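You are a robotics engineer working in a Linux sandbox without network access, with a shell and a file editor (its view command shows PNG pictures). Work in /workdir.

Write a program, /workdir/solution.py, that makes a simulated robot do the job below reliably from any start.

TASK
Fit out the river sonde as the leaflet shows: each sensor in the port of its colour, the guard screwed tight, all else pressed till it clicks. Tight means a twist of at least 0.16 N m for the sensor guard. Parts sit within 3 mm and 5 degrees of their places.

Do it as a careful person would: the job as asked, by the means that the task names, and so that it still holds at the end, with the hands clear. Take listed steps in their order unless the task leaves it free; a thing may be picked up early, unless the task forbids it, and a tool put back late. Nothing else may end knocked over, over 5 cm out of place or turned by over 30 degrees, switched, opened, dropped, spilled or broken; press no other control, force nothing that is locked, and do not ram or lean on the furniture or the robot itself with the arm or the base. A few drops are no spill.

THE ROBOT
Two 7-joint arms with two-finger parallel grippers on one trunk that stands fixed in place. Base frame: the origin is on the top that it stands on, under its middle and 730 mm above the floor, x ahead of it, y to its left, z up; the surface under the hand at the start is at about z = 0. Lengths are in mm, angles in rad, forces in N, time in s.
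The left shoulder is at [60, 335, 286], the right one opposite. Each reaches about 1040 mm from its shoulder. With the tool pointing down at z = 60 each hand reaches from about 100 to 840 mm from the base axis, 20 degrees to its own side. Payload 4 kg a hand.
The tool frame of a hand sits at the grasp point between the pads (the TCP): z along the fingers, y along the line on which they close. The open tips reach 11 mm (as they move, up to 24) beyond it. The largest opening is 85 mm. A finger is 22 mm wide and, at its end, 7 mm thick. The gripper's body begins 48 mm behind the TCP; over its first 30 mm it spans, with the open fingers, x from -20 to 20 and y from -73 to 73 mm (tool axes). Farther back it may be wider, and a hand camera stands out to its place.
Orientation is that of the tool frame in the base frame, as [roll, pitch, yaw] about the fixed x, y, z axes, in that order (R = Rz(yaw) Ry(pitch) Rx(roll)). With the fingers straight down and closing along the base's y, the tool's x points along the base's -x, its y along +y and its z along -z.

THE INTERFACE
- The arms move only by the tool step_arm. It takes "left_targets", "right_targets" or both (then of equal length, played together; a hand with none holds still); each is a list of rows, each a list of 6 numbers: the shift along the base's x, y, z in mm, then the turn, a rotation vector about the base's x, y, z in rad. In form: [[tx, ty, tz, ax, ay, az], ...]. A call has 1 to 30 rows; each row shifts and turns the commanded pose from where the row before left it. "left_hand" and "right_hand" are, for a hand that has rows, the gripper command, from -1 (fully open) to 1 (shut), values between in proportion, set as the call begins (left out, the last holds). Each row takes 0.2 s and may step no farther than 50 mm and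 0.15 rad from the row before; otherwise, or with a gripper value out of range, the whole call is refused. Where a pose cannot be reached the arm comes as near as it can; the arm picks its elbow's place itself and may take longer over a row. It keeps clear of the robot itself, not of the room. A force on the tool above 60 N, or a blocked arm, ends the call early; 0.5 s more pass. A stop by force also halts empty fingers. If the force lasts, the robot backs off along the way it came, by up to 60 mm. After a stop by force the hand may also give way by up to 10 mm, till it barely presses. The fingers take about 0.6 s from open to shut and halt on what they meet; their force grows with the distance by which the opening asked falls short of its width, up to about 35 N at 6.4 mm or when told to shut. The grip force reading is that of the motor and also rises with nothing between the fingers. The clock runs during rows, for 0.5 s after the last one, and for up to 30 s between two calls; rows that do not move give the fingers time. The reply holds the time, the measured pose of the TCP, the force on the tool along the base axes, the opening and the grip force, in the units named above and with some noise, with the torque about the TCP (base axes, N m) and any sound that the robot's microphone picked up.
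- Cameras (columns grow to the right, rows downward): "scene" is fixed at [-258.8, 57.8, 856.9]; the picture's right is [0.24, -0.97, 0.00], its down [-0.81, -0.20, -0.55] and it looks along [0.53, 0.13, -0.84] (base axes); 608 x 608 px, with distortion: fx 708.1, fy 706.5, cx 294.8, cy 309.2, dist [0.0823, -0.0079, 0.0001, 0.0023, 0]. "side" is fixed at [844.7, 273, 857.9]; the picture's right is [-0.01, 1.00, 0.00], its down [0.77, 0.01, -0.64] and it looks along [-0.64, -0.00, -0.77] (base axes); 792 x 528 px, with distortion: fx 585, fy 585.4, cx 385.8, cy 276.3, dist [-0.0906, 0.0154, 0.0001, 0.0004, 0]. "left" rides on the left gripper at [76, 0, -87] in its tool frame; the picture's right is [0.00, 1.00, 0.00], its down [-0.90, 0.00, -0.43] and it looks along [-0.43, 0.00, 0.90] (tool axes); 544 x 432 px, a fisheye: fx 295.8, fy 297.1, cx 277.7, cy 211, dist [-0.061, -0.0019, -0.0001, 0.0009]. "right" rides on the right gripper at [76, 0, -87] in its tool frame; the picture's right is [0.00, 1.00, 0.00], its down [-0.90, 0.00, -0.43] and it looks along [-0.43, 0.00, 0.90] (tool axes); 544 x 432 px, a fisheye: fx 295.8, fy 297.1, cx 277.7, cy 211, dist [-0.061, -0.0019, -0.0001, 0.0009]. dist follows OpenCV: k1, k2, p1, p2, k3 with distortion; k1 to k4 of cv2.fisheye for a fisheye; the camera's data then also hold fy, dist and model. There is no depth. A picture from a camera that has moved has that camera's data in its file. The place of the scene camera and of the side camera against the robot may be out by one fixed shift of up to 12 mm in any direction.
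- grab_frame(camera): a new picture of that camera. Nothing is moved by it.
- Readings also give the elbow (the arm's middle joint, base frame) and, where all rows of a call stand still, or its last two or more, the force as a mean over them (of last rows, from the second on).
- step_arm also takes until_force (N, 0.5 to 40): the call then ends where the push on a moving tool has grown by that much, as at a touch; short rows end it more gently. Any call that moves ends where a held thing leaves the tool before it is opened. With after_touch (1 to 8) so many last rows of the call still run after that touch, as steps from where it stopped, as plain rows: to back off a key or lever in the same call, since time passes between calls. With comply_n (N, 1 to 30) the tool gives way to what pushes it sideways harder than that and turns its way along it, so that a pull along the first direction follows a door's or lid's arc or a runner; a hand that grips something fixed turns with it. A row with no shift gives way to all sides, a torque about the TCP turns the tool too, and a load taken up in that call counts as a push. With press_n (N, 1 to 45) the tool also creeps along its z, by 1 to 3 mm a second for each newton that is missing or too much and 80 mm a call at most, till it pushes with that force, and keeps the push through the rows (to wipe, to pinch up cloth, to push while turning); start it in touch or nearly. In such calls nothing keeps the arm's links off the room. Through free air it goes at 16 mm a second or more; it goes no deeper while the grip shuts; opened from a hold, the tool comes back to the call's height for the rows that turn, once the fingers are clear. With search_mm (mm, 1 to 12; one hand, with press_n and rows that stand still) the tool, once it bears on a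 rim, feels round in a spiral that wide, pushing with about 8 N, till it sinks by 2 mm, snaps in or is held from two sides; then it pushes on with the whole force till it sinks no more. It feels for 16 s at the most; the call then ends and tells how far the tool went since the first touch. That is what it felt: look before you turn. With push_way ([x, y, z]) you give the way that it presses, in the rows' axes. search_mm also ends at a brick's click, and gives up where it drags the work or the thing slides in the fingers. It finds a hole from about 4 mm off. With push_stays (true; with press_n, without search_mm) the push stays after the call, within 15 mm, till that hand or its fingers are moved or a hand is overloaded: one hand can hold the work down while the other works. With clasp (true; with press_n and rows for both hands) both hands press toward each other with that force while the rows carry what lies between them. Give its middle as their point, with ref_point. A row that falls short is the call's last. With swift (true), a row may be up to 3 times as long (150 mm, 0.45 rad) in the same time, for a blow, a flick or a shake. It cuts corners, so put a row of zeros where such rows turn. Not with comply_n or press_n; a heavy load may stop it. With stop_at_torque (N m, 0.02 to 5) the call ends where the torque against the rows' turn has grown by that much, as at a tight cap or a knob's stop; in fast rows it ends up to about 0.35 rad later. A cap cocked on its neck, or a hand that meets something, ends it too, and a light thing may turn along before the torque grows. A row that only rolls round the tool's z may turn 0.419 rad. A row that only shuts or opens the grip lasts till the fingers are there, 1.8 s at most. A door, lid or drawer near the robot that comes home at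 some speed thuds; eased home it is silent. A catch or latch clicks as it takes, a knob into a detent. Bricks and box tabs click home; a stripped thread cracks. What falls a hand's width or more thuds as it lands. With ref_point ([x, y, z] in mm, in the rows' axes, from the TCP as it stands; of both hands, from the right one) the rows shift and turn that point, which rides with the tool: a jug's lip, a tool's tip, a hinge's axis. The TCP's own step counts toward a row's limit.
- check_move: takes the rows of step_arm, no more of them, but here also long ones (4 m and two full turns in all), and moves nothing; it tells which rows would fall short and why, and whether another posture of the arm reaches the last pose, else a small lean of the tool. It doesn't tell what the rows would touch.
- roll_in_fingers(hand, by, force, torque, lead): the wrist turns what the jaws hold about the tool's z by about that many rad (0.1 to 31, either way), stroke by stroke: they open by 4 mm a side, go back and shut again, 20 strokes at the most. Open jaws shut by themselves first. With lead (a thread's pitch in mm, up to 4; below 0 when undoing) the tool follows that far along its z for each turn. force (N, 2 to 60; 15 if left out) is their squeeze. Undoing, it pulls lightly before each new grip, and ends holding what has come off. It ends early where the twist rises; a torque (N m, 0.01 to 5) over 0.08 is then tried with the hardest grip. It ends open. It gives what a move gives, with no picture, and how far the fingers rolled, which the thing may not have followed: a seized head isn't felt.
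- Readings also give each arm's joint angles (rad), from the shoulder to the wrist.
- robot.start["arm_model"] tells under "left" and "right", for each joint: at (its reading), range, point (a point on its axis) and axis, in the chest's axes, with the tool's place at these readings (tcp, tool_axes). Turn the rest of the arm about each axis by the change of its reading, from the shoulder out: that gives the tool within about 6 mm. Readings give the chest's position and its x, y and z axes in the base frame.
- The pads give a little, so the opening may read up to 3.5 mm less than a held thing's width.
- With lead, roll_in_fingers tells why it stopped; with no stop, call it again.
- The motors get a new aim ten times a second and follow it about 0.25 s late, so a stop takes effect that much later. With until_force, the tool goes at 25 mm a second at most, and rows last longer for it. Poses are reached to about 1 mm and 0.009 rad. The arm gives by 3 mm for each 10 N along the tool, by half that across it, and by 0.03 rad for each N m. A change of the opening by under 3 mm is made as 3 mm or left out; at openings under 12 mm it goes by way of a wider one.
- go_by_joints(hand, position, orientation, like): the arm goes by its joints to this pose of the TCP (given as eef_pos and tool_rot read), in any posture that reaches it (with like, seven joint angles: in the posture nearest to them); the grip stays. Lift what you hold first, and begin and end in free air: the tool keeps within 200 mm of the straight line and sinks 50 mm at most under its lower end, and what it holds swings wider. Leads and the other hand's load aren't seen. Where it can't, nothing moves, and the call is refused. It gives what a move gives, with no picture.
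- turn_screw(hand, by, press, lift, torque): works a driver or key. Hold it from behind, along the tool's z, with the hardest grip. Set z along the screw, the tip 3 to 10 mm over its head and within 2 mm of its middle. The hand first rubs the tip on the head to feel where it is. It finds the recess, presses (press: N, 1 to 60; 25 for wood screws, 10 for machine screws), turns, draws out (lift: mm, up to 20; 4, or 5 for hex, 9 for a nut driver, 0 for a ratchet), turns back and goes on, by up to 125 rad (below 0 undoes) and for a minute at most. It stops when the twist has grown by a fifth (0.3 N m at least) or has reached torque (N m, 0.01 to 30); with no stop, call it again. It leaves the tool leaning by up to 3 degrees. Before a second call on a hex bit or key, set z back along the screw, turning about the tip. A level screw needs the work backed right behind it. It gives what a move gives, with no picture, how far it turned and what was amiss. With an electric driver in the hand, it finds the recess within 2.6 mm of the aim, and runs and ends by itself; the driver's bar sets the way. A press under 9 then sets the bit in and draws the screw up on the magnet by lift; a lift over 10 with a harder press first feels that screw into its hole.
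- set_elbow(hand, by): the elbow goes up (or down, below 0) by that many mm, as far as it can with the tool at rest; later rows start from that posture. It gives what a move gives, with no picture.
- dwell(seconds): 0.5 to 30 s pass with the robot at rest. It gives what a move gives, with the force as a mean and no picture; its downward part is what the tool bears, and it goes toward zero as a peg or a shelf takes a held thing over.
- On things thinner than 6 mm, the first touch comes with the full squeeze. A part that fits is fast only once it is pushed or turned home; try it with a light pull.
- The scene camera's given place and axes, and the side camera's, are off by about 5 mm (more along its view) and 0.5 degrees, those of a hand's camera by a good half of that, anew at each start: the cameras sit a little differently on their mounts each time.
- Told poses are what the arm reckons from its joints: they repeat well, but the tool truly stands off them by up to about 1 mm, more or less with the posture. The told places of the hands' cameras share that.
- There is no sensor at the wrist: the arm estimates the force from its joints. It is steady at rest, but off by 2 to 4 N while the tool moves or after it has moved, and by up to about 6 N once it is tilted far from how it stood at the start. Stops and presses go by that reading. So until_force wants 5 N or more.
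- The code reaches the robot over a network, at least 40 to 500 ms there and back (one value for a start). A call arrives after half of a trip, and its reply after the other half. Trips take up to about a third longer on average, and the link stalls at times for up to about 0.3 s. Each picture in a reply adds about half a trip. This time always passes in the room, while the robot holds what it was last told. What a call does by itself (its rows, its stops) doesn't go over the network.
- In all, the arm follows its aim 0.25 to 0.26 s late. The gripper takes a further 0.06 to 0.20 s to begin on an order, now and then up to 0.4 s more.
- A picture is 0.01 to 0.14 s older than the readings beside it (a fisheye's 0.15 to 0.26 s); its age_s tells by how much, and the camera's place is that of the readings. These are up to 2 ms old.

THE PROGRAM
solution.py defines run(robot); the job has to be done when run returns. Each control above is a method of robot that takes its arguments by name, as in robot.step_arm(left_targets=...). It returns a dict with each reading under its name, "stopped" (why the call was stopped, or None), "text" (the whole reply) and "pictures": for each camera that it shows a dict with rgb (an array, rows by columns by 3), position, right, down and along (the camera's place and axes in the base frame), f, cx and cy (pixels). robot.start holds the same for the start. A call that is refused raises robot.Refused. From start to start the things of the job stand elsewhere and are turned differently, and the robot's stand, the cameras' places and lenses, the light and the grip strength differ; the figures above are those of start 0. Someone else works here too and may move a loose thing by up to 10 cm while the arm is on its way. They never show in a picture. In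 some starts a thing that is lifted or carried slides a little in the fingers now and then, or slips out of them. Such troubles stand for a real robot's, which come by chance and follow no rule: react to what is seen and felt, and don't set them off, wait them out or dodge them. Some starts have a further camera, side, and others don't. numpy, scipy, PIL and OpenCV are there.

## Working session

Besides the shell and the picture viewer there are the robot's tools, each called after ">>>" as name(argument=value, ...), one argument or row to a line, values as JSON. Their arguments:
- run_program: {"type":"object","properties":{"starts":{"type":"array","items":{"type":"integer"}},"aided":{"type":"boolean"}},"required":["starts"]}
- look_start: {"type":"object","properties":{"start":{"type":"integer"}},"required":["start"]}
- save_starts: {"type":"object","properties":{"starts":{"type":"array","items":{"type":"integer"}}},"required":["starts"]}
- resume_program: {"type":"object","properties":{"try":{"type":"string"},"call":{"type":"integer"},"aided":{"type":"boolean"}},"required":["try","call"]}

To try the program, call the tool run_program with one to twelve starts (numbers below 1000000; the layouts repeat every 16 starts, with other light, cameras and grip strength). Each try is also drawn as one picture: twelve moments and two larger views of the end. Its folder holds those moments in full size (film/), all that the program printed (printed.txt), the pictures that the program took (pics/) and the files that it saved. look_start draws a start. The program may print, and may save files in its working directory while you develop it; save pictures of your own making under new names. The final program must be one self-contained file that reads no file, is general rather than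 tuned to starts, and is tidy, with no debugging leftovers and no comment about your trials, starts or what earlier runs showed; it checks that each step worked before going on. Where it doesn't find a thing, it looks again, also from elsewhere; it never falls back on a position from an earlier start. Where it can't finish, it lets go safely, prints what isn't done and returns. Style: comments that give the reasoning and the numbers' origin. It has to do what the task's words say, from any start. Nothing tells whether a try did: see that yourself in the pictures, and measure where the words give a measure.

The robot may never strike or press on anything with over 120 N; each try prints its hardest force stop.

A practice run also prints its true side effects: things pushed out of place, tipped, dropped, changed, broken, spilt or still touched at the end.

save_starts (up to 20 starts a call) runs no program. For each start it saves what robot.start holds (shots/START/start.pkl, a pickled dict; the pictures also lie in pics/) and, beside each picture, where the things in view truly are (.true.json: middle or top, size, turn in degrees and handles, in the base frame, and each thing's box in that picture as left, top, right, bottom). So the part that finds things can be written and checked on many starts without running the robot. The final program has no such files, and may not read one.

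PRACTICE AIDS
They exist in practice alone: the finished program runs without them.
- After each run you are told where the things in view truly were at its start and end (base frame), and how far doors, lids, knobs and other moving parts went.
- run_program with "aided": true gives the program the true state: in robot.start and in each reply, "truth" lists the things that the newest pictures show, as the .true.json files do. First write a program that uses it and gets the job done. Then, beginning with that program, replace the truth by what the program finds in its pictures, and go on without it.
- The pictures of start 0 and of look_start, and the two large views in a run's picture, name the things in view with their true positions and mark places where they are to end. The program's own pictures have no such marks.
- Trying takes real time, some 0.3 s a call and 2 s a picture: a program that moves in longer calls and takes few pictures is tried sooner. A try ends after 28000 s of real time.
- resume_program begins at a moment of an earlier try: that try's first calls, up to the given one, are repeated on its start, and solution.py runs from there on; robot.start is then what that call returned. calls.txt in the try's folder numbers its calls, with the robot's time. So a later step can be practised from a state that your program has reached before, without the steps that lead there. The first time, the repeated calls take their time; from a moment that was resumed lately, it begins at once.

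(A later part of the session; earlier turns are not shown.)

```bash
cd /workdir; cat src/30_find.py
```

```text
# --------------------------------------------------------------------------
# Finding things. A part's pose is (base, axes): the base is the middle of the
# end that goes on first, z runs from there along the part, and the wiper's x
# is the way its brush points. A search gives a score, 1 at the very best, and
# a rough pose; a fit makes that exact.
# --------------------------------------------------------------------------
# The ports as the leaflet shows them from above, by their bearing from the way the brush points.
PORT_BEARINGS = {"red": 45 * DEG, "blue": 135 * DEG, "green": -135 * DEG, "yellow": -45 * DEG}
ORIGIN = np.zeros(3)


def port(sonde, name):
    middle, angle = sonde
    return middle + (PORT_R * level(angle + PORT_BEARINGS[name]) if name in COLOURS else 0)


def lying(angle):
    """The axes of a part that lies on the bench with its top toward this bearing and its x down."""
    return spin(UP * angle) @ spin([0, np.pi / 2, 0])


def slot(holder, k):
    """The holder has four holes for sensors and then a narrower one for the wiper."""
    middle, angle = holder
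    return at_height(middle + (k - 2) * HOLDER_PITCH * level(angle), HOLDER_FLOOR)


def search_leaflet(area, facing_angle):
    """By its outline: paper within, none before its lower edge or past its slanted sides."""
    def paper(z):
        return np.clip(area.layer(cream, z), -0.1, 0.45)

    along, half = np.arange(-200, 201, 4), LEAFLET_W / 2
    stencils = [(paper(2.0), (patch([4, 8], along), 1.2), (patch([-6, -10], along), -1.2))]
    for z in (20.0, 60.0, 100.0, 140.0):
        stencils.append((paper(z), (patch([LEAFLET_LEAN * z], [6 - half, half - 6]), 0.25),
                         (patch([LEAFLET_LEAN * z], [-10 - half, half + 10]), -0.25)))
    score, foot, angle = area.match(stencils, facing_angle + np.arange(-44, 45, 2) * DEG, blur=3)
    return score, (foot, level(angle))


def search_sonde(area):
    stencils = [(area.layer(coloured(c), RING_Z), (port((ORIGIN, 0.0), c) + ring(RING_R - 2), 0.25)) for c in COLOURS]
    score, middle, angle = area.match(stencils, np.arange(-180, 180, 10) * DEG)
    return score, (middle + RING_Z * UP, angle)


def sleeve_layer(area, colour):
    return np.mean([area.layer(coloured(colour), HOLDER_FLOOR + s) for s in (40.0, 54.0, 68.0)], axis=0)


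def search_holder(area, filled):
    """By its five holes. A sensor shows a sleeve from the side and a black cap from
    above, the wiper a cream head, and an empty hole is a black dot."""
    sleeves = np.max([sleeve_layer(area, colour) for colour in COLOURS], axis=0)
    caps, holes = area.layer(dark, HOLDER_FLOOR + SENSOR_LEN), area.layer(dark, HOLDER_Z)
    head = np.clip(area.layer(cream, HOLDER_FLOOR + WIPER_LEN), -0.2, 0.6)
    stencils = []
    for layer, slots, within, around in ((sleeves, [k for k in range(4) if filled[k]], 0.2, -0.1),
                                         (caps, [k for k in range(4) if filled[k]], 0.12, -0.12),
                                         (head, [4] if filled[4] else [], 0.2, -0.2),
                                         (holes, [k for k in range(5) if not filled[k]], 0.2, -0.2)):
        centres = [at_height(slot((ORIGIN, 0.0), k), 0) for k in slots]
        if centres:
            stencils.append((layer, *[(c + ring(2.5), within) for c in centres],
                             *[(c + ring(12), around) for c in centres]))
    score, middle, angle = area.match(stencils, np.arange(-180, 180, 4) * DEG)
    return score, (middle, angle)


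def sort_sensors(area, holder):
    """Which colour stands in which of the holder's holes."""
    near = [np.linalg.norm((area.points - slot(holder, k))[..., :2], axis=-1) < 8 for k in range(4)]
    votes = {colour: [layer[cells].mean() for cells in near]
             for colour in COLOURS for layer in [sleeve_layer(area, colour)]}
    return list(max(itertools.permutations(COLOURS), key=lambda order: sum(votes[c][k] for k, c in enumerate(order))))


def search_sensor(area, colour):
    sleeve, cap = sleeve_layer(area, colour), area.layer(dark, HOLDER_FLOOR + SENSOR_LEN)
    score, place, _ = area.match([(sleeve, (ring(4), 0.7)), (cap, (ring(4), 0.3), (ring(9), -0.3))], blur=1)
    return score, (place + HOLDER_FLOOR * UP, np.eye(3))


def search_wiper(area):
    """A cream disc with a cream arm, and grey beside them."""
    hub, brush = (np.clip(area.layer(cream, HOLDER_FLOOR + s), -0.2, 0.7) for s in (WIPER_LEN, BRUSH_TOP))
    stencils = [(hub, (ring(4.5), 0.7), (ring(10), -0.7)),
                (brush, (patch(range(10, 21), [-1, 1]), 0.5), (patch(range(10, 21), [-6, 6]), -0.5))]
    score, place, angle = area.match(stencils, np.arange(-180, 180, 6) * DEG, blur=1)
    return score, (place + HOLDER_FLOOR * UP, spin(UP * angle))


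def search_guard(area):
    """Lying on the bench: a black oblong with light all round. Its ends are told apart later."""
    along, aside = np.arange(-56, 57, 4), np.arange(-24, 25, 4)
    stencil = (area.layer(dark, GUARD_R), (patch(along, aside), 1), (patch(along, [-39, -35, 35, 39]), -0.8),
               (patch([-80, -74, 74, 80], aside), -0.4))
    score, middle, angle = area.match([stencil], np.arange(0, 180, 6) * DEG)
    return score, (middle + GUARD_R * UP - GUARD_LEN / 2 * level(angle), lying(angle))


def search_sinker(area):
    """Steel is lighter than the bench from one side and darker from another, so
    only the direction of its edges is used: square to the radius, all round."""
    def edge_way(rgb):
        dy, dx = np.gradient(cv2.GaussianBlur(np.log(light(rgb) + 0.05), (0, 0), 0.8))
        return np.stack([dx * dx - dy * dy, 2 * dx * dy], -1) / (dx * dx + dy * dy + 0.012 ** 2)[..., None]

    ways, rim = area.layer(edge_way, SINKER_H), ring(SINKER_R - 2, 72)
    double = level(2 * bearing(rim.T))
    score, middle, _ = area.match([(ways[..., k].copy(), (rim, double[:, k])) for k in (0, 1)], blur=1.5)
    return score, (middle, np.eye(3))


def outlines_of(name, view, pose, free):
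    """The edges that a part shows to a view; `free` is false while its pin is in a hole."""
    base, (front, side, axis) = pose[0], pose[1].T

    def rod(radius):
        return view.place, base, axis, radius

    if name in COLOURS:
        sleeve, low = Edge(tinted(name), 0.015), SLEEVE[0] if free else HOLDER_Z - HOLDER_FLOOR + 4
        lines = [(sleeve, flanks(*rod(SENSOR_R), low + 2, SLEEVE[1] - 2)), (sleeve, arc(*rod(SENSOR_R), SLEEVE[1], 1)),
                 (Edge(light, 0.03, True), arc(*rod(SENSOR_R), SENSOR_LEN, 1, far=True))]
        lines += [(sleeve, arc(*rod(SENSOR_R), low, -1))] * free
    elif name == "wiper":
        head, top = Edge(cream, 0.03, True), base + BRUSH_TOP * axis
        near, far = top + (HUB_R + 2) * front, top + (BRUSH_REACH - 1) * front
        lines = [(head, arc(*rod(HUB_R), WIPER_LEN, 1, far=True)),
                 (head, flanks(*rod(HUB_R), WIPER_LEN - HUB_LEN + 2, WIPER_LEN - 2, 5))]
        lines += [(head, line(near + way * BRUSH_WIDTH / 2, far + way * BRUSH_WIDTH / 2, way)) for way in (side, -side)]
        lines += [(Edge(light, 0.03, True), flanks(*rod(SHAFT_R), 12, 45, 8))] * free
    elif name == "guard":
        black, along = Edge(lambda rgb: -light(rgb), 0.04), (view.place - base) @ axis
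        lines = [(black, flanks(*rod(GUARD_R), low, low + TOP_BAND - 6, 8)) for low in (3, GUARD_LEN - TOP_BAND + 3)]
        lines += [(black, arc(*rod(GUARD_R), 0, -1, 15, far=along < 0)),
                  (black, arc(*rod(GUARD_R), GUARD_LEN, 1, 15, far=along > GUARD_LEN))]
    else:
        steel = Edge(light, 0.008, True)
        lines = [(steel, circle(base + SINKER_H * axis, axis, SINKER_R - CHAMFER, 48)),
                 (steel, arc(*rod(SINKER_R), SPIGOT_H, -1, 15))]
    return [(view, edge, *outline) for edge, outline in lines]


def fit_part(name, views, pose, pivot, axes, spread, free, reaches=(8, 4, 2), start=None):
    """Fits a pose that may shift along the given axes and turn round them at the pivot."""
    def moved(x):
        turn = spin(axes @ x[3:])
        return pivot + axes @ x[:3] + turn @ (pose[0] - pivot), turn @ pose[1]

    x, share = fit(lambda x: [o for view in views for o in outlines_of(name, view, moved(x), free)],
                   spread, reaches, start)
    return share, moved(x), x


def calibrate(arm, views, sonde):
    """Finds the camera's error on its mount together with the sonde's place, from
    the ports' rings as seen from several sides. Returns the share that fits."""
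    def outlines(x):
        arm.mount, arm.sonde = x[:6], (sonde[0] + x[6:9], sonde[1] + x[9])
        return [(view, Edge(tinted(c), 0.02), *circle(port(arm.sonde, c), UP, RING_R + x[10], 16))
                for view in views for c in COLOURS]

    # The mount is said to be off by about 3 mm and 0.3 degrees; the face's height is known.
    x, share = fit(outlines, [3, 3, 4] + [0.3 * DEG] * 3 + [10, 10, 0.3, 10 * DEG, 0.3], (12, 6, 3, 2))
    outlines(x)
    return share


def right_way_round(views, pose):
    """The guard's pose with the longer band at its base, told by where its windows
    end, and how much better that fits than the other way round."""
    base, axis, evidence = pose[0], pose[1][:, 2], 0.0
    for view in views:
        radial = facing(view.place, base, axis, GUARD_R, np.linspace(-0.75, 0.75, 41))
        for s, sign in ((THREAD_BAND, 1), (GUARD_LEN - TOP_BAND, 1), (TOP_BAND, -1), (GUARD_LEN - THREAD_BAND, -1)):
            across_edge = base + GUARD_R * radial[:, None] + (s + np.array([-2, -1, 1, 2]))[:, None] * axis
            tone = np.log(light(view.at(view.pixels(across_edge))[0]) + 0.1)
            evidence += sign * np.abs(gaussian_filter1d(tone @ [-1, -1, 1, 1], 1.0)).mean() / (2 * len(views))
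    if evidence < 0:
        pose = base + GUARD_LEN * axis, pose[1] @ np.diag([1.0, -1, -1])
    return abs(evidence), pose
```

```bash
cd /workdir; cat src/40_arm.py
```

```text
# --------------------------------------------------------------------------
# Arms. The robot keeps clear of itself but not of the room, and it picks the
# elbow's place by taking the smallest joint step for each row. So each route
# is played through on a model first.
# --------------------------------------------------------------------------
class Chain:
    """One arm's kinematics, for whole batches of poses at a time."""

    def __init__(self, start, side):
        model = start["arm_model"][side]
        origin, axes = np.array(start["chest position"]), np.array(start["chest axes"])
        self.reading = np.array(model["at"])
        self.low, self.high = np.array(model["range"]).T
        self.points = np.array(model["point"]) @ axes + origin
        self.axes = unit(np.array(model["axis"]) @ axes)
        self.tcp = np.array(model["tcp"]) @ axes + origin
        self.tool = Rotation.from_matrix((np.array(model["tool_axes"]) @ axes).T).as_matrix()
        # With all joints at zero the arm stands straight up, its axes along z and y in turn.
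        tcp, self.upright, joints, along = self.forward(np.zeros(7))
        self.signs = np.sign(along.sum(1))
        self.shoulder = at_height(joints[0], joints[1, 2])
        self.links = np.diff([joints[1, 2], joints[3, 2], joints[5, 2], tcp[2]])

    def forward(self, q):
        """The TCP, the tool's axes, and a point and the axis of each joint."""
        q = np.asarray(q, float)
        turns = spin(self.axes * (q - self.reading)[..., None])
        R, t = np.broadcast_to(np.eye(3), q.shape[:-1] + (3, 3)), np.zeros(q.shape[:-1] + (3,))
        joints, along = [], []
        for i in range(7):
            joints.append(R @ self.points[i] + t)
            along.append(R @ self.axes[i])
            R = R @ turns[..., i, :, :]
            t = joints[-1] - R @ self.points[i]
        return R @ self.tcp + t, R @ self.tool, np.stack(joints, -2), np.stack(along, -2)

    def toward(self, q, p, R):
        """The smallest joint step toward a pose nearby, and how far off (mm) q was."""
        tcp, tool, joints, along = self.forward(q)
        J = np.concatenate([np.cross(along, tcp[..., None, :] - joints) / 1000, along], -1)
        gap = np.concatenate([(p - tcp) / 1000, turn_between(tool, R)], -1)
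        step = J @ np.linalg.solve(np.swapaxes(J, -1, -2) @ J + 1e-5 * np.eye(6), gap[..., None])
        return q + np.clip(step[..., 0], -0.5, 0.5), 1000 * np.linalg.norm(gap, axis=-1)

    def posture(self, p, R, swivel=0.0):
        """Joint angles for a pose, with the elbow `swivel` off its highest place
        (NaN if out of reach): a shoulder-elbow-wrist triangle, then polished."""
        upper, fore, hand = self.links
        wrist = p - hand * R[..., 2] - self.shoulder
        span, n = np.linalg.norm(wrist, axis=-1, keepdims=True), unit(wrist)
        cos = np.clip((upper ** 2 + span ** 2 - fore ** 2) / (2 * upper * span), -0.999, 0.999)
        aside, swivel = unit(np.cross(UP, n)), np.asarray(swivel)[..., None]
        u = n * cos + np.sqrt(1 - cos ** 2) * (np.cross(n, aside) * np.cos(swivel) + aside * np.sin(swivel))
        v = unit(wrist - upper * u)
        hinge = unit(np.cross(u, v))

        def zyz(m):
            return np.stack([np.arctan2(m[..., 1, 2], m[..., 0, 2]), np.arccos(np.clip(m[..., 2, 2], -1, 1)),
                             np.arctan2(m[..., 2, 1], -m[..., 2, 0])], -1)

        def untwisted(angles, k):
            flipped = wrap(angles * [1, -1, 1] + [np.pi, 0, np.pi])
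            return np.where(np.abs(angles[..., k:k + 1]) > 0.75 * np.pi, flipped, angles)

        first = untwisted(zyz(np.stack([np.cross(hinge, u), hinge, u], -1)), 2)
        last = untwisted(zyz(np.stack([np.cross(hinge, v), hinge, v], -2) @ R @ self.upright.T), 0)
        bend = np.arccos(np.clip((u * v).sum(-1, keepdims=True), -1, 1))
        q = np.concatenate([first, bend, last], -1) * self.signs
        for _ in range(4):
            q, off = self.toward(q, p, R)
        return np.where(off[..., None] < 1, q, np.nan)

    def follow(self, q, p, R):
        """The postures that the robot will take along a dense row of poses."""
        postures = []
        for k in range(len(p)):
            for _ in range(2):
                q, off = self.toward(q, p[k], R[k])
            if off > 10:
                return None
            postures.append(q)
        return np.array(postures)

    def slack(self, q):
        """How far the joint nearest its end still is from it."""
        return np.minimum(q - self.low, self.high - q).min(-1)


# Balls (x, y, z, radius; tool axes) that cover the hand behind the fingers:
# palm, finger links, camera and the wrist's housing.
HAND_BALLS = np.array([[0, 0, -80, 40], [0, 0, -125, 52], [0, 48, -52, 26], [0, -48, -52, 26],
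                       [83, 0, -97, 23], [55, 25, -160, 26], [55, -25, -160, 26]], float)
OPEN_FINGERS = np.array([[0, 52, -2, 15], [0, -52, -2, 15]], float)
STILL = [[0.0] * 6]


def dense(poses, mm=25.0, rad=0.1):
    """Poses at small steps along straight moves through the given ones."""
    ps, Rs = [poses[0][0]], [poses[0][1]]
    for (p0, R0), (p1, R1) in zip(poses, poses[1:]):
        turn = turn_between(R0, R1)
        n = int(max(np.linalg.norm(p1 - p0) / mm, np.linalg.norm(turn) / rad) + 0.999)
        for k in range(1, n + 1):
            ps.append(p0 + (p1 - p0) * k / n)
            Rs.append(spin(turn * k / n) @ R0)
    return np.array(ps), np.array(Rs)


def rows_along(p, R):
    return np.hstack([np.diff(p, axis=0), turn_between(R[:-1], R[1:])]).tolist()


class Room:
    """What the arms have to keep clear of."""

    def __init__(self):
        self.things = {}      # name: (end, end, radius, top), an upright body round a line on the bench
        self.leaflet = None   # middle of its lower edge, and the level way into it
        self.bench = None     # the sonde's place, and the level way to the back wall

    def distance(self, points, ignore=()):
        d = [points[..., 2]]
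        d += [to_segment(points, a, b) - r for a, b, r in TRUNK]
        for name, (a, b, radius, top) in self.things.items():
            if name not in ignore:
                aside, over = to_segment(points[..., :2], a[:2], b[:2]) - radius, points[..., 2] - top
                d.append(np.where((aside > 0) & (over > 0), np.hypot(aside, over), np.maximum(aside, over)))
        if self.leaflet is not None:
            foot, inward = self.leaflet
            deep, aside = (points - foot) @ inward, (points - foot) @ np.cross(UP, inward)
            d.append(np.max([(LEAFLET_LEAN * points[..., 2] - deep) / np.hypot(1, LEAFLET_LEAN),
                             points[..., 2] - LEAFLET_H, deep - LEAFLET_DEPTH,
                             np.abs(aside) - LEAFLET_W / 2 - 15], axis=0))
        if self.bench is not None:
            # The sonde is screwed square to the bench, near its middle: the walls
            # stand over 350 mm behind it and over 590 mm to either side.
            middle, inward = self.bench
            d.append(350 - (points - middle) @ inward)
            d.append(590 - np.abs((points - middle) @ np.cross(UP, inward)))
        return np.min(d, axis=0)


class Arm:
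    """One arm: its readings, its moves and the routes that are safe for it."""

    def __init__(self, robot, side, room, readings):
        self.robot, self.side, self.room, self.readings = robot, side, room, readings
        self.chain = Chain(robot.start, side)
        self.other = None
        self.load = OPEN_FINGERS         # balls round the fingers and what they hold
        self.mount = np.zeros(6)         # the camera's error on its mount: shift and turn, in its own axes
        self.sonde = None                # the sonde as this arm reckons its place
        self.parked = False
        self.clicked = False             # whether a click was heard since this was last cleared
        self.aim = self.pose             # the commanded pose, from which rows count

    @property
    def pose(self):
        return (np.array(self.readings[self.side + "_eef_pos"]),
                Rotation.from_euler("xyz", self.readings[self.side + "_tool_rot"]).as_matrix())

    @property
    def q(self):
        return np.array(self.readings[self.side + "_joint angles"])

    @property
    def opening(self):
        return self.readings[self.side + "_opening"]

    def call(self, name, **arguments):
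        reply = getattr(self.robot, name)(**arguments)
        self.readings.update(reply)
        self.clicked |= any(word in str(reply.get("heard")) for word in ("snap", "click"))
        return reply

    def step(self, rows, opening=None, **options):
        """Plays rows, 30 to a call, and keeps track of the commanded pose."""
        if opening is not None:
            options[self.side + "_hand"] = float(np.clip(1 - 2 * opening / 85, -1, 1))
        for k in range(0, len(rows), 30):
            part = [[float(x) for x in row] for row in rows[k:k + 30]]
            reply = self.call("step_arm", **{self.side + "_targets": part}, **options)
            p, R = self.aim
            for row in part:
                p, R = p + row[:3], spin(row[3:]) @ R
            # Poses are reached to about 1 mm and 0.009 rad; more means that a
            # stop, a press or a limit has moved the commanded pose.
            short = np.linalg.norm(self.pose[0] - p) > 2.5 or np.linalg.norm(turn_between(R, self.pose[1])) > 0.025
            self.aim = self.pose if short or reply["stopped"] or "press_n" in options else (p, R)
            if reply["stopped"] or "out of reach" in reply["text"]:
                break
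        return reply

    def move(self, p, R=None, mm=40.0, **options):
        """A straight move in rows of `mm`."""
        rows = rows_along(*dense([self.aim, (p, self.aim[1] if R is None else R)], mm, 0.12))
        return self.step(rows or STILL, **options)

    def creep(self, p, force=8.0, mm=5.0):
        """A slow straight move that ends at a touch; says whether there was one.
        A stop comes 0.25 s late and the arm gives 0.3 mm/N, so 1.5 mm rows overshoot by 6 N."""
        return bool(self.move(p, mm=mm, until_force=force)["stopped"])

    def settle(self, p, R=None):
        """Takes out what the arm is short of a pose close by, as its readings tell."""
        R = self.aim[1] if R is None else R
        for _ in range(3):
            gap = np.r_[p - self.pose[0], turn_between(self.pose[1], R)]
            if np.linalg.norm(gap[:3]) < 0.45 and np.linalg.norm(gap[3:]) < 0.005:
                return
            n = int(max(np.linalg.norm(gap[:3]) / 10, np.linalg.norm(gap[3:]) / 0.1)) + 1
            self.step([gap / n] * n + STILL)

    def grip(self, opening):
        """Opens or shuts the fingers and gives them their 0.6 s."""
        self.step(STILL * 3, opening=opening)
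        return self.opening

    def look(self):
        """A picture is up to 0.26 s old and the arm lags as much, so it rests first."""
        self.step(STILL)
        return View(self.robot.grab_frame(camera=self.side)["pictures"][self.side], self)

    def balls(self, q, load):
        """Centres and radii of balls that cover the arm in these postures."""
        tcp, tool, joints, _ = self.chain.forward(q)
        shoulder, elbow, wrist = (joints[..., k, None, :] for k in (1, 3, 5))
        share = np.linspace(0, 1, 6)[1:, None]
        hand = np.vstack([HAND_BALLS, load])
        centres = [shoulder + share[1:] * (elbow - shoulder), elbow + share * (wrist - elbow),
                   wrist + share[:2] * 1.1 * (tcp[..., None, :] - wrist),
                   tcp[..., None, :] + hand[:, :3] @ np.swapaxes(tool, -1, -2)]
        return np.concatenate(centres, -2), np.r_[[50.0] * 4, [46.0] * 7, hand[:, 3]]

    def clearance(self, q, load, ignore=(), other=True):
        """The least gap between the arm and the room, or the other arm as it stands."""
        centres, radii = self.balls(q, load)
        gap = self.room.distance(centres, ignore)
        for arm in (self, self.other):
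            column = to_segment(centres, at_height(arm.chain.shoulder, 0), arm.chain.shoulder) - 50
            gap = np.minimum(gap, column)
        if other:
            theirs, sizes = self.other.balls(self.other.q, OPEN_FINGERS)
            gap = np.minimum(gap, (np.linalg.norm(centres[..., None, :] - theirs, axis=-1) - sizes - 10).min(-1))
        return (gap - radii).min(-1)

    def rate(self, options, load=np.zeros((0, 4)), ignore=()):
        """For each option, a list of poses to go through: how awkward it is for
        this arm (inf: impossible), and the best posture for its first pose."""
        p = np.array([[pose[0] for pose in option] for option in options])
        R = np.array([[pose[1] for pose in option] for option in options])
        costs, firsts = [], []
        for swivel in (0.0, 0.45, -0.45):
            q = self.chain.posture(p, R, swivel)
            reached = ~np.isnan(q).any(-1)
            q = np.nan_to_num(q)
            slack, gap = self.chain.slack(q), self.clearance(q, load, ignore, other=False)
            cost = (4 * np.clip(0.35 - slack, 0, None) + np.clip(50 - gap, 0, None) / 30
                    + 2 * np.clip(0.6 - q[..., 3], 0, None)             # a stretched elbow
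                    + np.clip(0.35 - np.abs(q[..., 5]), 0, None))       # a straight wrist
            possible = reached & (slack > 0.05) & (gap > 6) & (q[..., 3] > 0.3)
            smooth = (np.abs(np.diff(q, axis=1)).max(-1) < 1.2).all(-1)
            costs.append(np.where(possible.all(-1) & smooth, cost.max(-1) + abs(swivel), np.inf))
            firsts.append(q[:, 0])
        best = np.argmin(costs, axis=0)
        return np.min(costs, axis=0), np.array(firsts)[best, np.arange(len(options))]

    def route(self, goal, posture, then):
        """Dense poses to the goal, or None. They follow an even turn of all joints,
        which keeps these off their ends, and are raised as far as the room demands."""
        even = np.linspace(self.q, posture, int(np.abs(posture - self.q).max() / 0.15) + 2)
        p, R, _, _ = self.chain.forward(even)
        share = np.linspace(0, 1, len(p))[:, None]
        p = p + (1 - share) * (self.aim[0] - p[0]) + share * (goal[0] - p[-1])
        R[0], R[-1] = self.aim[1], goal[1]
        ends = self.clearance(even[[0, -1]], self.load)
        for floor in (0, 190, 250, 310, 370, 430):
            raised = [(at_height(a, max(a[2], floor)), b) for a, b in zip(p, R)]
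            path = dense([self.aim] + raised + [goal])
            postures = self.chain.follow(self.q, *path)
            if postures is None or self.chain.slack(postures).min() < min(0.03, self.chain.slack(self.q) - 0.005):
                continue
            # 25 mm of room is wanted, but less has to do near an end that has less.
            wanted = np.full(len(postures), 25.0)
            for end, pose in zip(ends, (self.aim, goal)):
                wanted = np.minimum(wanted, end - 3 + 0.1 * np.linalg.norm((path[0] - pose[0])[:, :2], axis=1))
            if (self.clearance(postures, self.load) < wanted).any():
                continue
            onward = self.chain.follow(postures[-1], *dense([goal] + then))
            if onward is not None and self.chain.slack(onward).min() > 0.03:
                return path
        return None

    def robot_agrees(self, path, then):
        """Asks the robot, which knows its own body best, about a route."""
        keep = np.unique(np.linspace(0, len(path[0]) - 1, 30 - len(then)).round().astype(int))
        p = np.array(list(path[0][keep]) + [pose[0] for pose in then])
        R = np.array(list(path[1][keep]) + [pose[1] for pose in then])
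        try:
            return len(p) < 2 or "every row is in reach" in self.robot.check_move(
                **{self.side + "_targets": rows_along(p, R)})["text"]
        except self.robot.Refused:      # too long to be asked about in one go
            return True

    def by_joints(self, posture):
        """Goes by the joints if that way is free; it also puts the elbow back up."""
        even = np.linspace(self.q, posture, 40)
        gap = self.clearance(even, self.load)
        if gap.min() < min(25, gap[0] - 3, gap[-1] - 3):
            return False
        p, R, _, _ = self.chain.forward(posture)
        try:
            reply = self.call("go_by_joints", hand=self.side, position=p.tolist(), like=posture.tolist(),
                              orientation=Rotation.from_matrix(R).as_euler("xyz").tolist())
        except self.robot.Refused:
            return False
        self.aim = self.pose
        return not reply["stopped"]

    def travel(self, poses, posture, opening=None):
        """Goes to the first pose so that straight moves through the others can follow."""
        goal, then = poses[0], list(poses[1:])
        path = self.route(goal, posture, then)
        if path is None:
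            here = self.chain.posture(*self.pose)
            drifted = np.abs(here - self.q).max() > 0.25 and self.chain.slack(here) > 0.03
            if drifted and self.by_joints(here):
                path = self.route(goal, posture, then)
        if path is None and self.by_joints(posture):
            path = self.route(goal, posture, then)
        if path is None or not self.robot_agrees(path, then):
            return False
        self.parked = False
        reply = self.step(rows_along(*thinned(*path)) + STILL, opening=opening)
        if reply["stopped"]:
            raise Trouble("the %s arm met something on its way" % self.side)
        return np.linalg.norm(self.pose[0] - goal[0]) < 4

    def go_to_best(self, options, extra=0.0, opening=None, **rating):
        """Travels to the handiest option that works and returns its index."""
        cost, postures = self.rate(options, **rating)
        cost = cost + extra + 0.1 * np.abs(postures - self.q).max(-1)
        for k in np.argsort(cost)[:6]:
            if np.isfinite(cost[k]) and self.travel(options[k], postures[k], opening):
                return k
        raise Trouble("the %s arm finds no way there" % self.side)

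    def park(self):
        """Stands the arm up over its own foot, where the other can pass beneath the hand."""
        if self.parked:
            return
        posture = np.array([0, -0.2, 0, 0.6, 0, 1.85, np.clip(self.q[6], -2.4, 2.4)])
        if not self.travel([self.chain.forward(posture)[:2]], posture):
            raise Trouble("the %s arm can't get out of the way" % self.side)
        self.parked = True


def thinned(p, R):
    """Drops poses from a dense route as long as a row stays under 45 mm and 0.14 rad."""
    keep = [0]
    for k in range(1, len(p) - 1):
        step = p[k + 1] - p[keep[-1]]
        corner = to_segment(p[k], p[keep[-1]], p[k + 1]) > 2
        if corner or np.linalg.norm(step) > 45 or np.linalg.norm(turn_between(R[keep[-1]], R[k + 1])) > 0.14:
            keep.append(k)
    keep.append(len(p) - 1)
    return p[keep], R[keep]
```

```bash
cd /workdir; cat src/50_job.py
```

```text
# --------------------------------------------------------------------------
# The job. A hold is a part's pose in the tool's axes.
# --------------------------------------------------------------------------
# length, radius; where along it the pads take it and how far beyond the TCP that point then is;
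# the openings before the grip and after letting go; the lift that frees it; the height
# of its base when put on, and on the way there, over all that is on the sonde by then.
Part = namedtuple("Part", "length radius grip_at pads wide release lift seat above")
PIN_SEAT = FACE_Z - PORT_DEPTH
GUARD_TOP_Z = GUARD_HOME_Z + GUARD_LEN
PARTS = {colour: Part(SENSOR_LEN, SENSOR_R, 68, 13, 32, 24, 120, PIN_SEAT, 170) for colour in COLOURS}
PARTS["wiper"] = Part(WIPER_LEN, HUB_R, 95, 13, 36, 30, 120, PIN_SEAT, 170)
PARTS["guard"] = Part(GUARD_LEN, GUARD_R, 68, 4, 85, 85, 150, GUARD_REST_Z, 195)
PARTS["sinker"] = Part(SINKER_H, SINKER_R, 16, 14.5, 85, 80, 110, GUARD_TOP_Z - SPIGOT_H, 215)
HOVER = 80.0      # the look before a grip is taken this far over it, clear of the tallest neighbour
EXACT = 1e-3      # the spread of what a fit is not to change


def label(name):
    return name + " sensor" if name in COLOURS else name


def finger_points(opening):
    """Points on the fingers, 22 mm wide and 7 thick; the tips draw back as they open."""
    tip = np.interp(opening, [30, 58, 85], [24, 19.5, 11])
    return np.array([(x, side * (opening / 2 + y), tip - z) for x in np.linspace(-11, 11, 5)
                     for side in (1, -1) for y in (0, 7) for z in (0, 8, 16, 24, 38)])


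def in_hand(tool, pose):
    return tool[1].T @ (pose[0] - tool[0]), tool[1].T @ pose[1]


def in_room(tool, hold):
    return tool[0] + tool[1] @ hold[0], tool[1] @ hold[1]


def tool_for(pose, hold):
    R = pose[1] @ hold[1].T
    return pose[0] - R @ hold[0], R


def raised(pose, mm):
    return pose[0] + mm * UP, pose[1]


def backed(pose, mm):
    return pose[0] - mm * pose[1][:, 2], pose[1]


def camera_on(target, distance, heading, lean):
    """The tool pose that shows a point in the clear middle of the picture, 12 degrees off the fingers."""
    R = tool_axes(heading, lean)
    return target - R @ (CAMERA + distance * np.array([-np.sin(12 * DEG), 0, np.cos(12 * DEG)])), R


def holds_for(name):
    """The ways to take a part, each with how little it is liked. The tool may
    lean, which widens the arm's reach, and may stand off a sensor's middle, which
    keeps the fingers off its neighbours on the sonde."""
    part = PARTS[name]
    if name == "guard":
        # It lies when taken and stands when put on. With the camera toward the foot and
        # the fingers leaning that way too, the hand then stays over all loose things.
        ways = [(lean, 0, shift) for lean in (75, 60) for shift in (0, -12, 12)]
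    else:
        ways = [(lean, x, 0) for lean in (0, 15, -15, 30) for x in ((0, 4, -4) if name in COLOURS else (0,))]
    for lean, x, shift in ways:
        axes = tool_axes(np.pi if name == "wiper" else 0.0, lean * DEG).T    # the brush points at the camera
        dislike = abs(lean - ways[0][0]) / 50 + abs(x) / 40 + abs(shift) / 60
        yield dislike, (np.array([x, 0, part.pads]) - (part.grip_at + shift) * axes[:, 2], axes)


class Job:
    def __init__(self, robot):
        self.room, readings = Room(), dict(robot.start)
        self.arms = right, left = [Arm(robot, side, self.room, readings) for side in ("right", "left")]
        right.other, left.other = left, right
        self.arm = right          # the one at work; the other is parked meanwhile
        self.sonde = None
        self.holder, self.slots = None, []
        self.loose = {}           # the parts still on the bench, and where each was last seen
        self.hold = None          # of the part in the hand
        self.source = None        # the tool's pose where it took that part
        self.done = []

    # ---- Looking round ----------------------------------------------------

    def use(self, arm):
        arm.other.park()
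        self.arm = arm

    def look_at(self, arm, target, distance, leans=(0, 15, -15), unlike=()):
        """A picture of a point, from a side other than those of the given views."""
        self.use(arm)
        options = [[camera_on(target, distance, heading * DEG, lean * DEG)]
                   for lean in leans for heading in range(0, 360, 20)]
        extra = [0.2 * (k // 18) + sum(max(option[0][1][:, 1] @ view.tool[1][:, 1] + 0.3, 0) for view in unlike)
                 for k, option in enumerate(options)]
        arm.go_to_best(options, np.array(extra), opening=85, load=OPEN_FINGERS)
        return arm.look()

    def views_of(self, target, distance=380):
        """Two more pictures of a point, by the arm on its side or else by the other."""
        views = []
        for arm in sorted(self.arms, key=lambda arm: np.linalg.norm(arm.chain.shoulder - target)
                          - 150 * (arm is self.arm)):
            try:
                while len(views) < 2:
                    views.append(self.look_at(arm, target, distance, unlike=views))
            except Trouble:
                pass
        return views

    def area(self, views, *window, **options):
        """A grid for these views, with the trunk and the leaflet's drawings struck off them."""
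        for view in views:
            for a, b, radius in TRUNK:
                for centre in np.linspace(a, b, int(np.linalg.norm(np.subtract(b, a)) / radius) + 2):
                    view.hide_ball(centre, radius + 8)
            if self.room.leaflet is not None:
                foot, inward = self.room.leaflet
                slope = np.linspace(-4, LEAFLET_H + 5, 8)[:, None] * (UP + LEAFLET_LEAN * inward)
                strips = np.linspace(-1, 1, 11)[:, None] * (LEAFLET_W / 2 + 6) * np.cross(UP, inward)
                for a, b in zip(strips, strips[1:]):
                    view.hide(foot + np.vstack([slope + a, slope + b]))
        area = Area(views, *window, **options)
        if self.sonde is not None:
            area.free &= np.linalg.norm((area.points - self.sonde[0])[..., :2], axis=-1) > 35
        return area

    def first_look(self):
        """Finds what is fixed or tall, the sonde and the leaflet, from well over both."""
        for arm in self.arms:
            arm.move(at_height(arm.aim[0], max(arm.aim[0][2], LEAFLET_H + 85)), opening=85)
        # The cameras face each other across the space that both arms can reach.
        lookouts = [camera_on(np.array([260, y, 0.0]), 450, heading * DEG, -10 * DEG)
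                    for y, heading in ((-175, 90), (265, -90))]
        waiting = dict(zip(self.arms, lookouts))
        for arm in self.arms * 2:
            if arm in waiting and arm.by_joints(arm.chain.posture(*waiting[arm])):
                del waiting[arm]
        views = [arm.look() for arm in self.arms]
        for x, y in ((300, 0), (350, 200), (350, -200), (450, 0), (None, None)):
            score, sonde = search_sonde(self.area(views))
            if score > 0.3:
                score, leaflet = search_leaflet(self.area(views, cell=4), sonde[1])
                if score > 0.45:
                    break
            if x is None:
                raise Trouble("the sonde and its leaflet were not found")
            views += self.views_of(np.array([x, y, 0.0]), 480)
        self.room.leaflet, self.room.bench = leaflet, (sonde[0], level(sonde[1]))
        self.note_sonde(sonde)
        return views

    def note_sonde(self, sonde):
        self.sonde, middle = sonde, sonde[0]
        plate = 20 * level(sonde[1] + np.pi / 2)
        self.room.things.update(plate=(middle - plate, middle + plate, 55, 12), clamp=(middle, middle, 46, 45),
                                sonde=(middle, middle, GUARD_R, FACE_Z))

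    def measure_sonde(self, arm):
        """Each arm measures the ports for itself, while none is covered yet."""
        views = []
        for _ in range(3):
            for distance, leans in ((280, (0, -15)), (175, (0, 15)), (175, (0, 15)), (175, (25, 10))):
                views.append(self.look_at(arm, self.sonde[0], distance, leans, unlike=views[-3:]))
            arm.mount = np.zeros(6)
            score, sonde = search_sonde(Area(views[-4:], self.sonde[0][:2], 20, 25, cell=1))
            if score > 0.25 and calibrate(arm, views[-4:], sonde) > 0.7:
                self.note_sonde(arm.sonde)
                return views
        raise Trouble("the ports could not be measured")

    def note(self, name, pose):
        base, axis, part = pose[0], pose[1][:, 2], PARTS[name]
        top = base + part.length * axis
        if name == "wiper":
            top = top + (BRUSH_REACH - HUB_R) * pose[1][:, 0]
        height = max(base[2], top[2]) + part.radius * np.hypot(axis[0], axis[1])
        inset = 0.6 * part.radius * axis      # rounded ends cover square ones well enough
        self.room.things[name] = (base + inset, top - inset, part.radius, height)
        if name not in self.done:
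            self.loose[name] = pose

    def take_stock(self, views, *window):
        """Notes the loose parts that these views show, and returns their names."""
        area, found = self.area(views, *window), {}
        filled = [name in self.loose for name in self.slots] or [True] * 5
        score, holder = search_holder(area, filled)
        if score > 0.4:
            if not self.slots:
                self.slots = sort_sensors(area, holder) + ["wiper"]
            self.holder = holder
            self.room.things["holder"] = (slot(holder, 0), slot(holder, 4), 25, HOLDER_Z)
            found = {name: (slot(holder, k), spin(UP * (holder[1] + np.pi / 2)))
                     for k, name in enumerate(self.slots) if filled[k]}
        for name, search in (("guard", search_guard), ("sinker", search_sinker)):
            if name not in self.done:
                score, pose = search(area)
                if score > 0.42:
                    found[name] = pose
        for name, pose in found.items():
            if name == "guard":
                pose = right_way_round(views, pose)[1]
            self.note(name, pose)
        return found

    def seek(self, name):
        """Looks for a part where it was last seen, then over the whole bench."""
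        middle, views = at_height(self.sonde[0], 0), []
        places = [at_height(self.loose[name][0], 0)] if name in self.loose else []
        places += [middle + [x, y, 0] for x, y in ((0, 0), (0, -240), (0, 240), (140, 60), (-130, 0))]
        for place in places:
            views += self.views_of(place)
            if views and name in self.take_stock(views):
                return
        raise Trouble("the %s is nowhere to be seen" % label(name))

    def sight(self, name, view):
        """A part's exact pose, if it is still about where it was last seen."""
        pose, part = self.loose[name], PARTS[name]
        middle = pose[0] + part.length / 2 * pose[1][:, 2]
        area = Area([view], middle[:2], 18, part.length if name == "guard" else 32, cell=2 if name == "guard" else 1)
        search = {"wiper": search_wiper, "guard": search_guard, "sinker": search_sinker}.get(name)
        score, pose = search(area) if search else search_sensor(area, name)
        turn = 0.15 if name in ("guard", "wiper") else EXACT
        share, pose, _ = fit_part(name, [view], pose, middle, np.eye(3), [4, 4, EXACT, EXACT, EXACT, turn], False, (4, 3, 2))
        print("sight", name, round(score, 2), round(share, 2), pose[0].round(1))
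        if score < 0.3 or share < 0.25:
            raise Trouble("the %s is not where it was" % label(name))
        if name == "guard":
            pose = right_way_round([view], pose)[1]
        self.note(name, pose)
        return pose

    # ---- Taking a part ----------------------------------------------------

    def squeeze_cost(self, tools, opening, name):
        """What it counts against tool poses that their fingers come near other things."""
        points = np.array([p + finger_points(opening) @ R.T for p, R in tools])
        gap = self.room.distance(points, ignore=(name,)).min(-1)
        return np.where(gap > 1.2, np.clip(5 - gap, 0, None) / 4, np.inf)

    def seat(self, arm, name, angle):
        return at_height(port(arm.sonde, name), PARTS[name].seat), spin(UP * (arm.sonde[1] + angle))

    def ways_on(self, arm, name, hold):
        """Turns of the part on the sonde, the tool's poses for each, and what speaks against them."""
        part = PARTS[name]
        angles = [0.0] if name == "wiper" else np.arange(0, 360, 15) * DEG
        tools = [tool_for(self.seat(arm, name, angle), hold) for angle in angles]
        options = [[raised(tool, part.above - part.seat), tool, backed(tool, 70)] for tool in tools]
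        return angles, options, self.squeeze_cost(tools, part.release, name)

    def approach(self, name):
        """Picks the arm and the hold that suit both taking the part and putting it
        on, and goes over the part. Returns the hold and the turn of a round part."""
        part, pose, plans = PARTS[name], self.loose[name], []
        turns = [np.eye(3)] if name in ("guard", "wiper") else spin(np.arange(0, 360, 20)[:, None] * DEG * UP)
        for arm in self.arms:
            choices, options, extra = [], [], []
            for dislike, hold in holds_for(name):
                _, ways, against = self.ways_on(arm, name, hold)
                ways = [way for way, cost in zip(ways, against) if np.isfinite(cost)]
                if ways:
                    onward = (arm.rate(ways, ignore=(name,))[0] + against[np.isfinite(against)]).min()
                    tools = [tool_for((pose[0], pose[1] @ turn), hold) for turn in turns]
                    choices += [(hold, turn) for turn in turns]
                    options += [[raised(tool, HOVER), tool, raised(tool, part.lift)] for tool in tools]
                    extra += list(dislike + onward + self.squeeze_cost(tools, part.wide, name))
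            if options:
                best = (arm.rate(options, ignore=(name,))[0] + extra).min()
                plans.append((best + 0.4 * (arm is not self.arm), arm, choices, options, np.array(extra)))
        for cost, arm, choices, options, extra in sorted(plans, key=lambda plan: plan[0]):
            if np.isfinite(cost):
                try:
                    self.use(arm)
                    return choices[arm.go_to_best(options, extra, opening=85, ignore=(name,))]
                except Trouble:
                    pass
        raise Trouble("neither arm can take the %s" % label(name))

    def fetch(self, name):
        part = PARTS[name]
        for _ in range(3):
            hold, turn = self.approach(name)
            arm, planned = self.arm, self.loose[name]
            pose = self.sight(name, arm.look())
            pose = pose if name in ("guard", "wiper") else (pose[0], planned[1])
            self.loose[name] = pose
            if np.linalg.norm(turn_between(planned[1], pose[1])) < 20 * DEG:
                break
        tool = tool_for((pose[0], pose[1] @ turn), hold)
        # Someone may move it until the last moment, and a closer look is a better one.
        arm.move(*raised(tool, 55 if name == "guard" else 38), opening=part.wide)
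        pivot = pose[0] + part.grip_at * pose[1][:, 2]
        spread = [2, 2, EXACT, EXACT, EXACT, 0.1 if name in ("guard", "wiper") else EXACT]
        share, pose, x = fit_part(name, [arm.look()], pose, pivot, np.eye(3), spread, False, (4, 3, 2))
        print("close", name, arm.side, round(share, 2), x.round(2))
        if share < 0.25:
            raise Trouble("the %s is not where it was" % label(name))
        pose = pose[0], pose[1] @ turn
        tool = tool_for(pose, hold)
        arm.settle(at_height(tool[0], arm.pose[0][2]), tool[1])
        if arm.creep(arm.aim[0] + tool[0] - arm.pose[0]):
            raise Trouble("the fingers met something on their way to the %s" % label(name))
        arm.settle(*tool)
        self.source, hold = arm.pose, in_hand(arm.pose, pose)
        if not self.has(name, arm.grip(0)):
            raise Trouble("the fingers missed the %s" % label(name))
        self.hold = squared(hold)
        del self.loose[name], self.room.things[name]
        along = np.linspace(0, part.length, int(part.length / part.radius) + 1)[:, None]
        arm.load = np.c_[hold[0] + along * hold[1][:, 2], np.full(len(along), part.radius + 4)]
        arm.look()
        arm.move(arm.aim[0] + part.lift * UP, mm=20)
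        self.check_hold(name)

    @staticmethod
    def has(name, opening):
        """The pads give by up to 3.5 mm, and they reach 3 mm into the guard's windows."""
        return -7 < opening - 2 * PARTS[name].radius < 3

    def check_hold(self, name):
        if not self.has(name, self.arm.opening):
            raise Trouble("the %s slipped out of the fingers" % label(name))

    def measure_hold(self, name):
        """Sees how the part now sits: it can slide and turn only in the pads' plane, and spin."""
        arm = self.arm
        view = arm.look()
        self.check_hold(name)
        pivot = view.tool[0] + PARTS[name].pads * view.tool[1][:, 2]
        spread = [3, 0.6, 3, EXACT, 5 * DEG, 0.3 if name == "wiper" else EXACT]
        share, pose, x = fit_part(name, [view], in_room(view.tool, self.hold), pivot, view.tool[1], spread, True, (6, 3, 2))
        print("hold", name, round(share, 2), x[:3].round(1), (x[3:] / DEG).round(1))
        if share > 0.3:
            self.hold = squared(in_hand(view.tool, pose))

    # ---- Putting it on ----------------------------------------------------

    def line_up(self, name, angle, z):
        """Brings the part upright over its place with its base at z, as it sits in the hand now."""
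        self.measure_hold(name)
        base, axes = self.seat(self.arm, name, angle)
        self.arm.settle(*tool_for((at_height(base, z), axes), self.hold))

    def base_z(self):
        return in_room(self.arm.pose, self.hold)[0][2]

    def lower(self, z, force, mm):
        return self.arm.creep(self.arm.aim[0] + (z - self.base_z()) * UP, force, mm)

    def put_on(self, name):
        arm, part = self.arm, PARTS[name]
        angles, options, against = self.ways_on(arm, name, self.hold)
        angle = angles[arm.go_to_best(options, against)]
        self.line_up(name, angle, part.above)
        # A part that misses its hole is stopped on the rim, this far over its seat.
        rim = SPIGOT_H if name == "sinker" else FACE_Z - part.seat
        if self.lower(part.seat + rim + 10, 8, 5):
            raise Trouble("the %s met something on its way down" % label(name))
        self.line_up(name, angle, part.seat + rim + 10)
        arm.clicked = False
        self.lower(part.seat - 5, 6, 1.5)
        print("touch", name, round(self.base_z() - part.seat, 1))
        if self.base_z() > part.seat + 0.6 * rim:
            arm.step(STILL * 5, press_n=12, search_mm=4, push_way=[0, 0, -1])
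            self.lower(part.seat - 8, 6, 1.5)
            print("search", name, round(self.base_z() - part.seat, 1))
        self.check_hold(name)
        if self.base_z() > part.seat + 0.6 * rim:
            raise Trouble("the %s does not go in" % label(name))
        if name != "guard":
            for force in (22, 32):
                if not arm.clicked:
                    self.lower(part.seat - 20, force, 1.5)
            print("push", name, round(self.base_z() - part.seat, 1), arm.clicked)
            if not arm.clicked:
                raise Trouble("the %s does not click" % label(name))
        self.done.append(name)
        self.note(name, self.seat(arm, name, angle))
        self.let_go(part.release)

    def let_go(self, opening):
        arm = self.arm
        arm.grip(opening)
        self.hold, arm.load = None, OPEN_FINGERS
        arm.move(*backed(arm.aim, 70))

    def guard_height(self, view):
        """Where the guard's foot is on the sonde, from its outline."""
        pose = at_height(self.arm.sonde[0], (GUARD_REST_Z + GUARD_HOME_Z) / 2), np.eye(3)
        share, pose, x = fit_part("guard", [view], pose, pose[0], np.eye(3), [0.3, 0.3, 6, EXACT, EXACT, EXACT], False)
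        print("guard", round(share, 2), pose[0].round(1))
        return pose[0][2] if share > 0.25 else np.inf

    def screw(self):
        """Takes the guard by its top band from above and screws it down."""
        for arm in (self.arm, self.arm.other):
            grip = at_height(arm.sonde[0], GUARD_REST_Z + GUARD_LEN - 1)
            tools = [(grip, tool_axes(heading * DEG)) for heading in range(0, 360, 15)]
            options = [[raised(tool, 70), tool] for tool in tools]
            if np.isfinite(arm.rate(options, ignore=("guard",))[0].min()):
                break
        self.use(arm)
        # The wrist has to roll both ways, so its last joint should be near its middle.
        roll = np.abs(arm.rate(options, ignore=("guard",))[1][:, 6])
        tool = tools[arm.go_to_best(options, roll / 2, opening=85, ignore=("guard",))]
        self.guard_height(arm.look())
        if arm.creep(tool[0]):
            raise Trouble("the fingers met the guard's rim")
        arm.settle(*tool)
        for _ in range(4):
            reply = arm.call("roll_in_fingers", hand=arm.side, by=31, torque=0.25, lead=THREAD_PITCH)
            print("roll", reply["stopped"], reply["text"][:150])
            if reply["stopped"]:
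                break
        arm.aim = arm.pose
        arm.grip(0)
        reply = arm.step([[0, 0, 0, 0, 0, -0.02]] * 60, stop_at_torque=0.5)
        print("tight", reply["stopped"], reply[arm.side + "_ft_torque"])
        arm.grip(85)
        arm.move(*raised(arm.aim, 75))
        self.guard_height(arm.look())
        if not reply["stopped"]:
            raise Trouble("the guard does not come tight")

    # ---- The whole ----------------------------------------------------------

    def back_off(self, name):
        """After a trouble: straight up into free air, with the part or with open fingers."""
        arm = self.arm
        if self.hold is not None and not self.has(name, arm.opening):
            self.hold, arm.load = None, OPEN_FINGERS
        if self.hold is None and name in PARTS:
            arm.grip(max(PARTS[name].wide, arm.opening))
        arm.move(at_height(arm.pose[0], max(arm.pose[0][2], 290)), mm=20)

    def attempt(self, name):
        for trial in range(3):
            try:
                if name == "screw":
                    return self.screw()
                if self.hold is None:
                    if trial or name not in self.loose:
                        self.seek(name)
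                    self.fetch(name)
                return self.put_on(name)
            except Trouble as trouble:
                print("Trouble:", trouble)
                self.back_off(name)
        raise Trouble("the %s could not be fitted" % label(name))

    def work(self):
        views = self.first_look()
        for arm in self.arms[::-1]:
            views += self.measure_sonde(arm)
        self.take_stock(views)
        for name in COLOURS + ("wiper", "guard", "screw", "sinker"):
            self.attempt(name)
        self.arm.move(*raised(self.arm.aim, 60))


def squared(hold):
    """The pads centre a round part between them and lay it along them, whatever was seen."""
    base, axes = hold
    axis = unit(axes[:, 2] * [1, 0, 1])
    return base * [1, 0, 1], spin(np.cross(axes[:, 2], axis)) @ axes


def run(robot):
    job = Job(robot)
    try:
        job.work()
        print("The sonde is fitted out.")
    except Trouble as trouble:
        print("Not done:", trouble)
```

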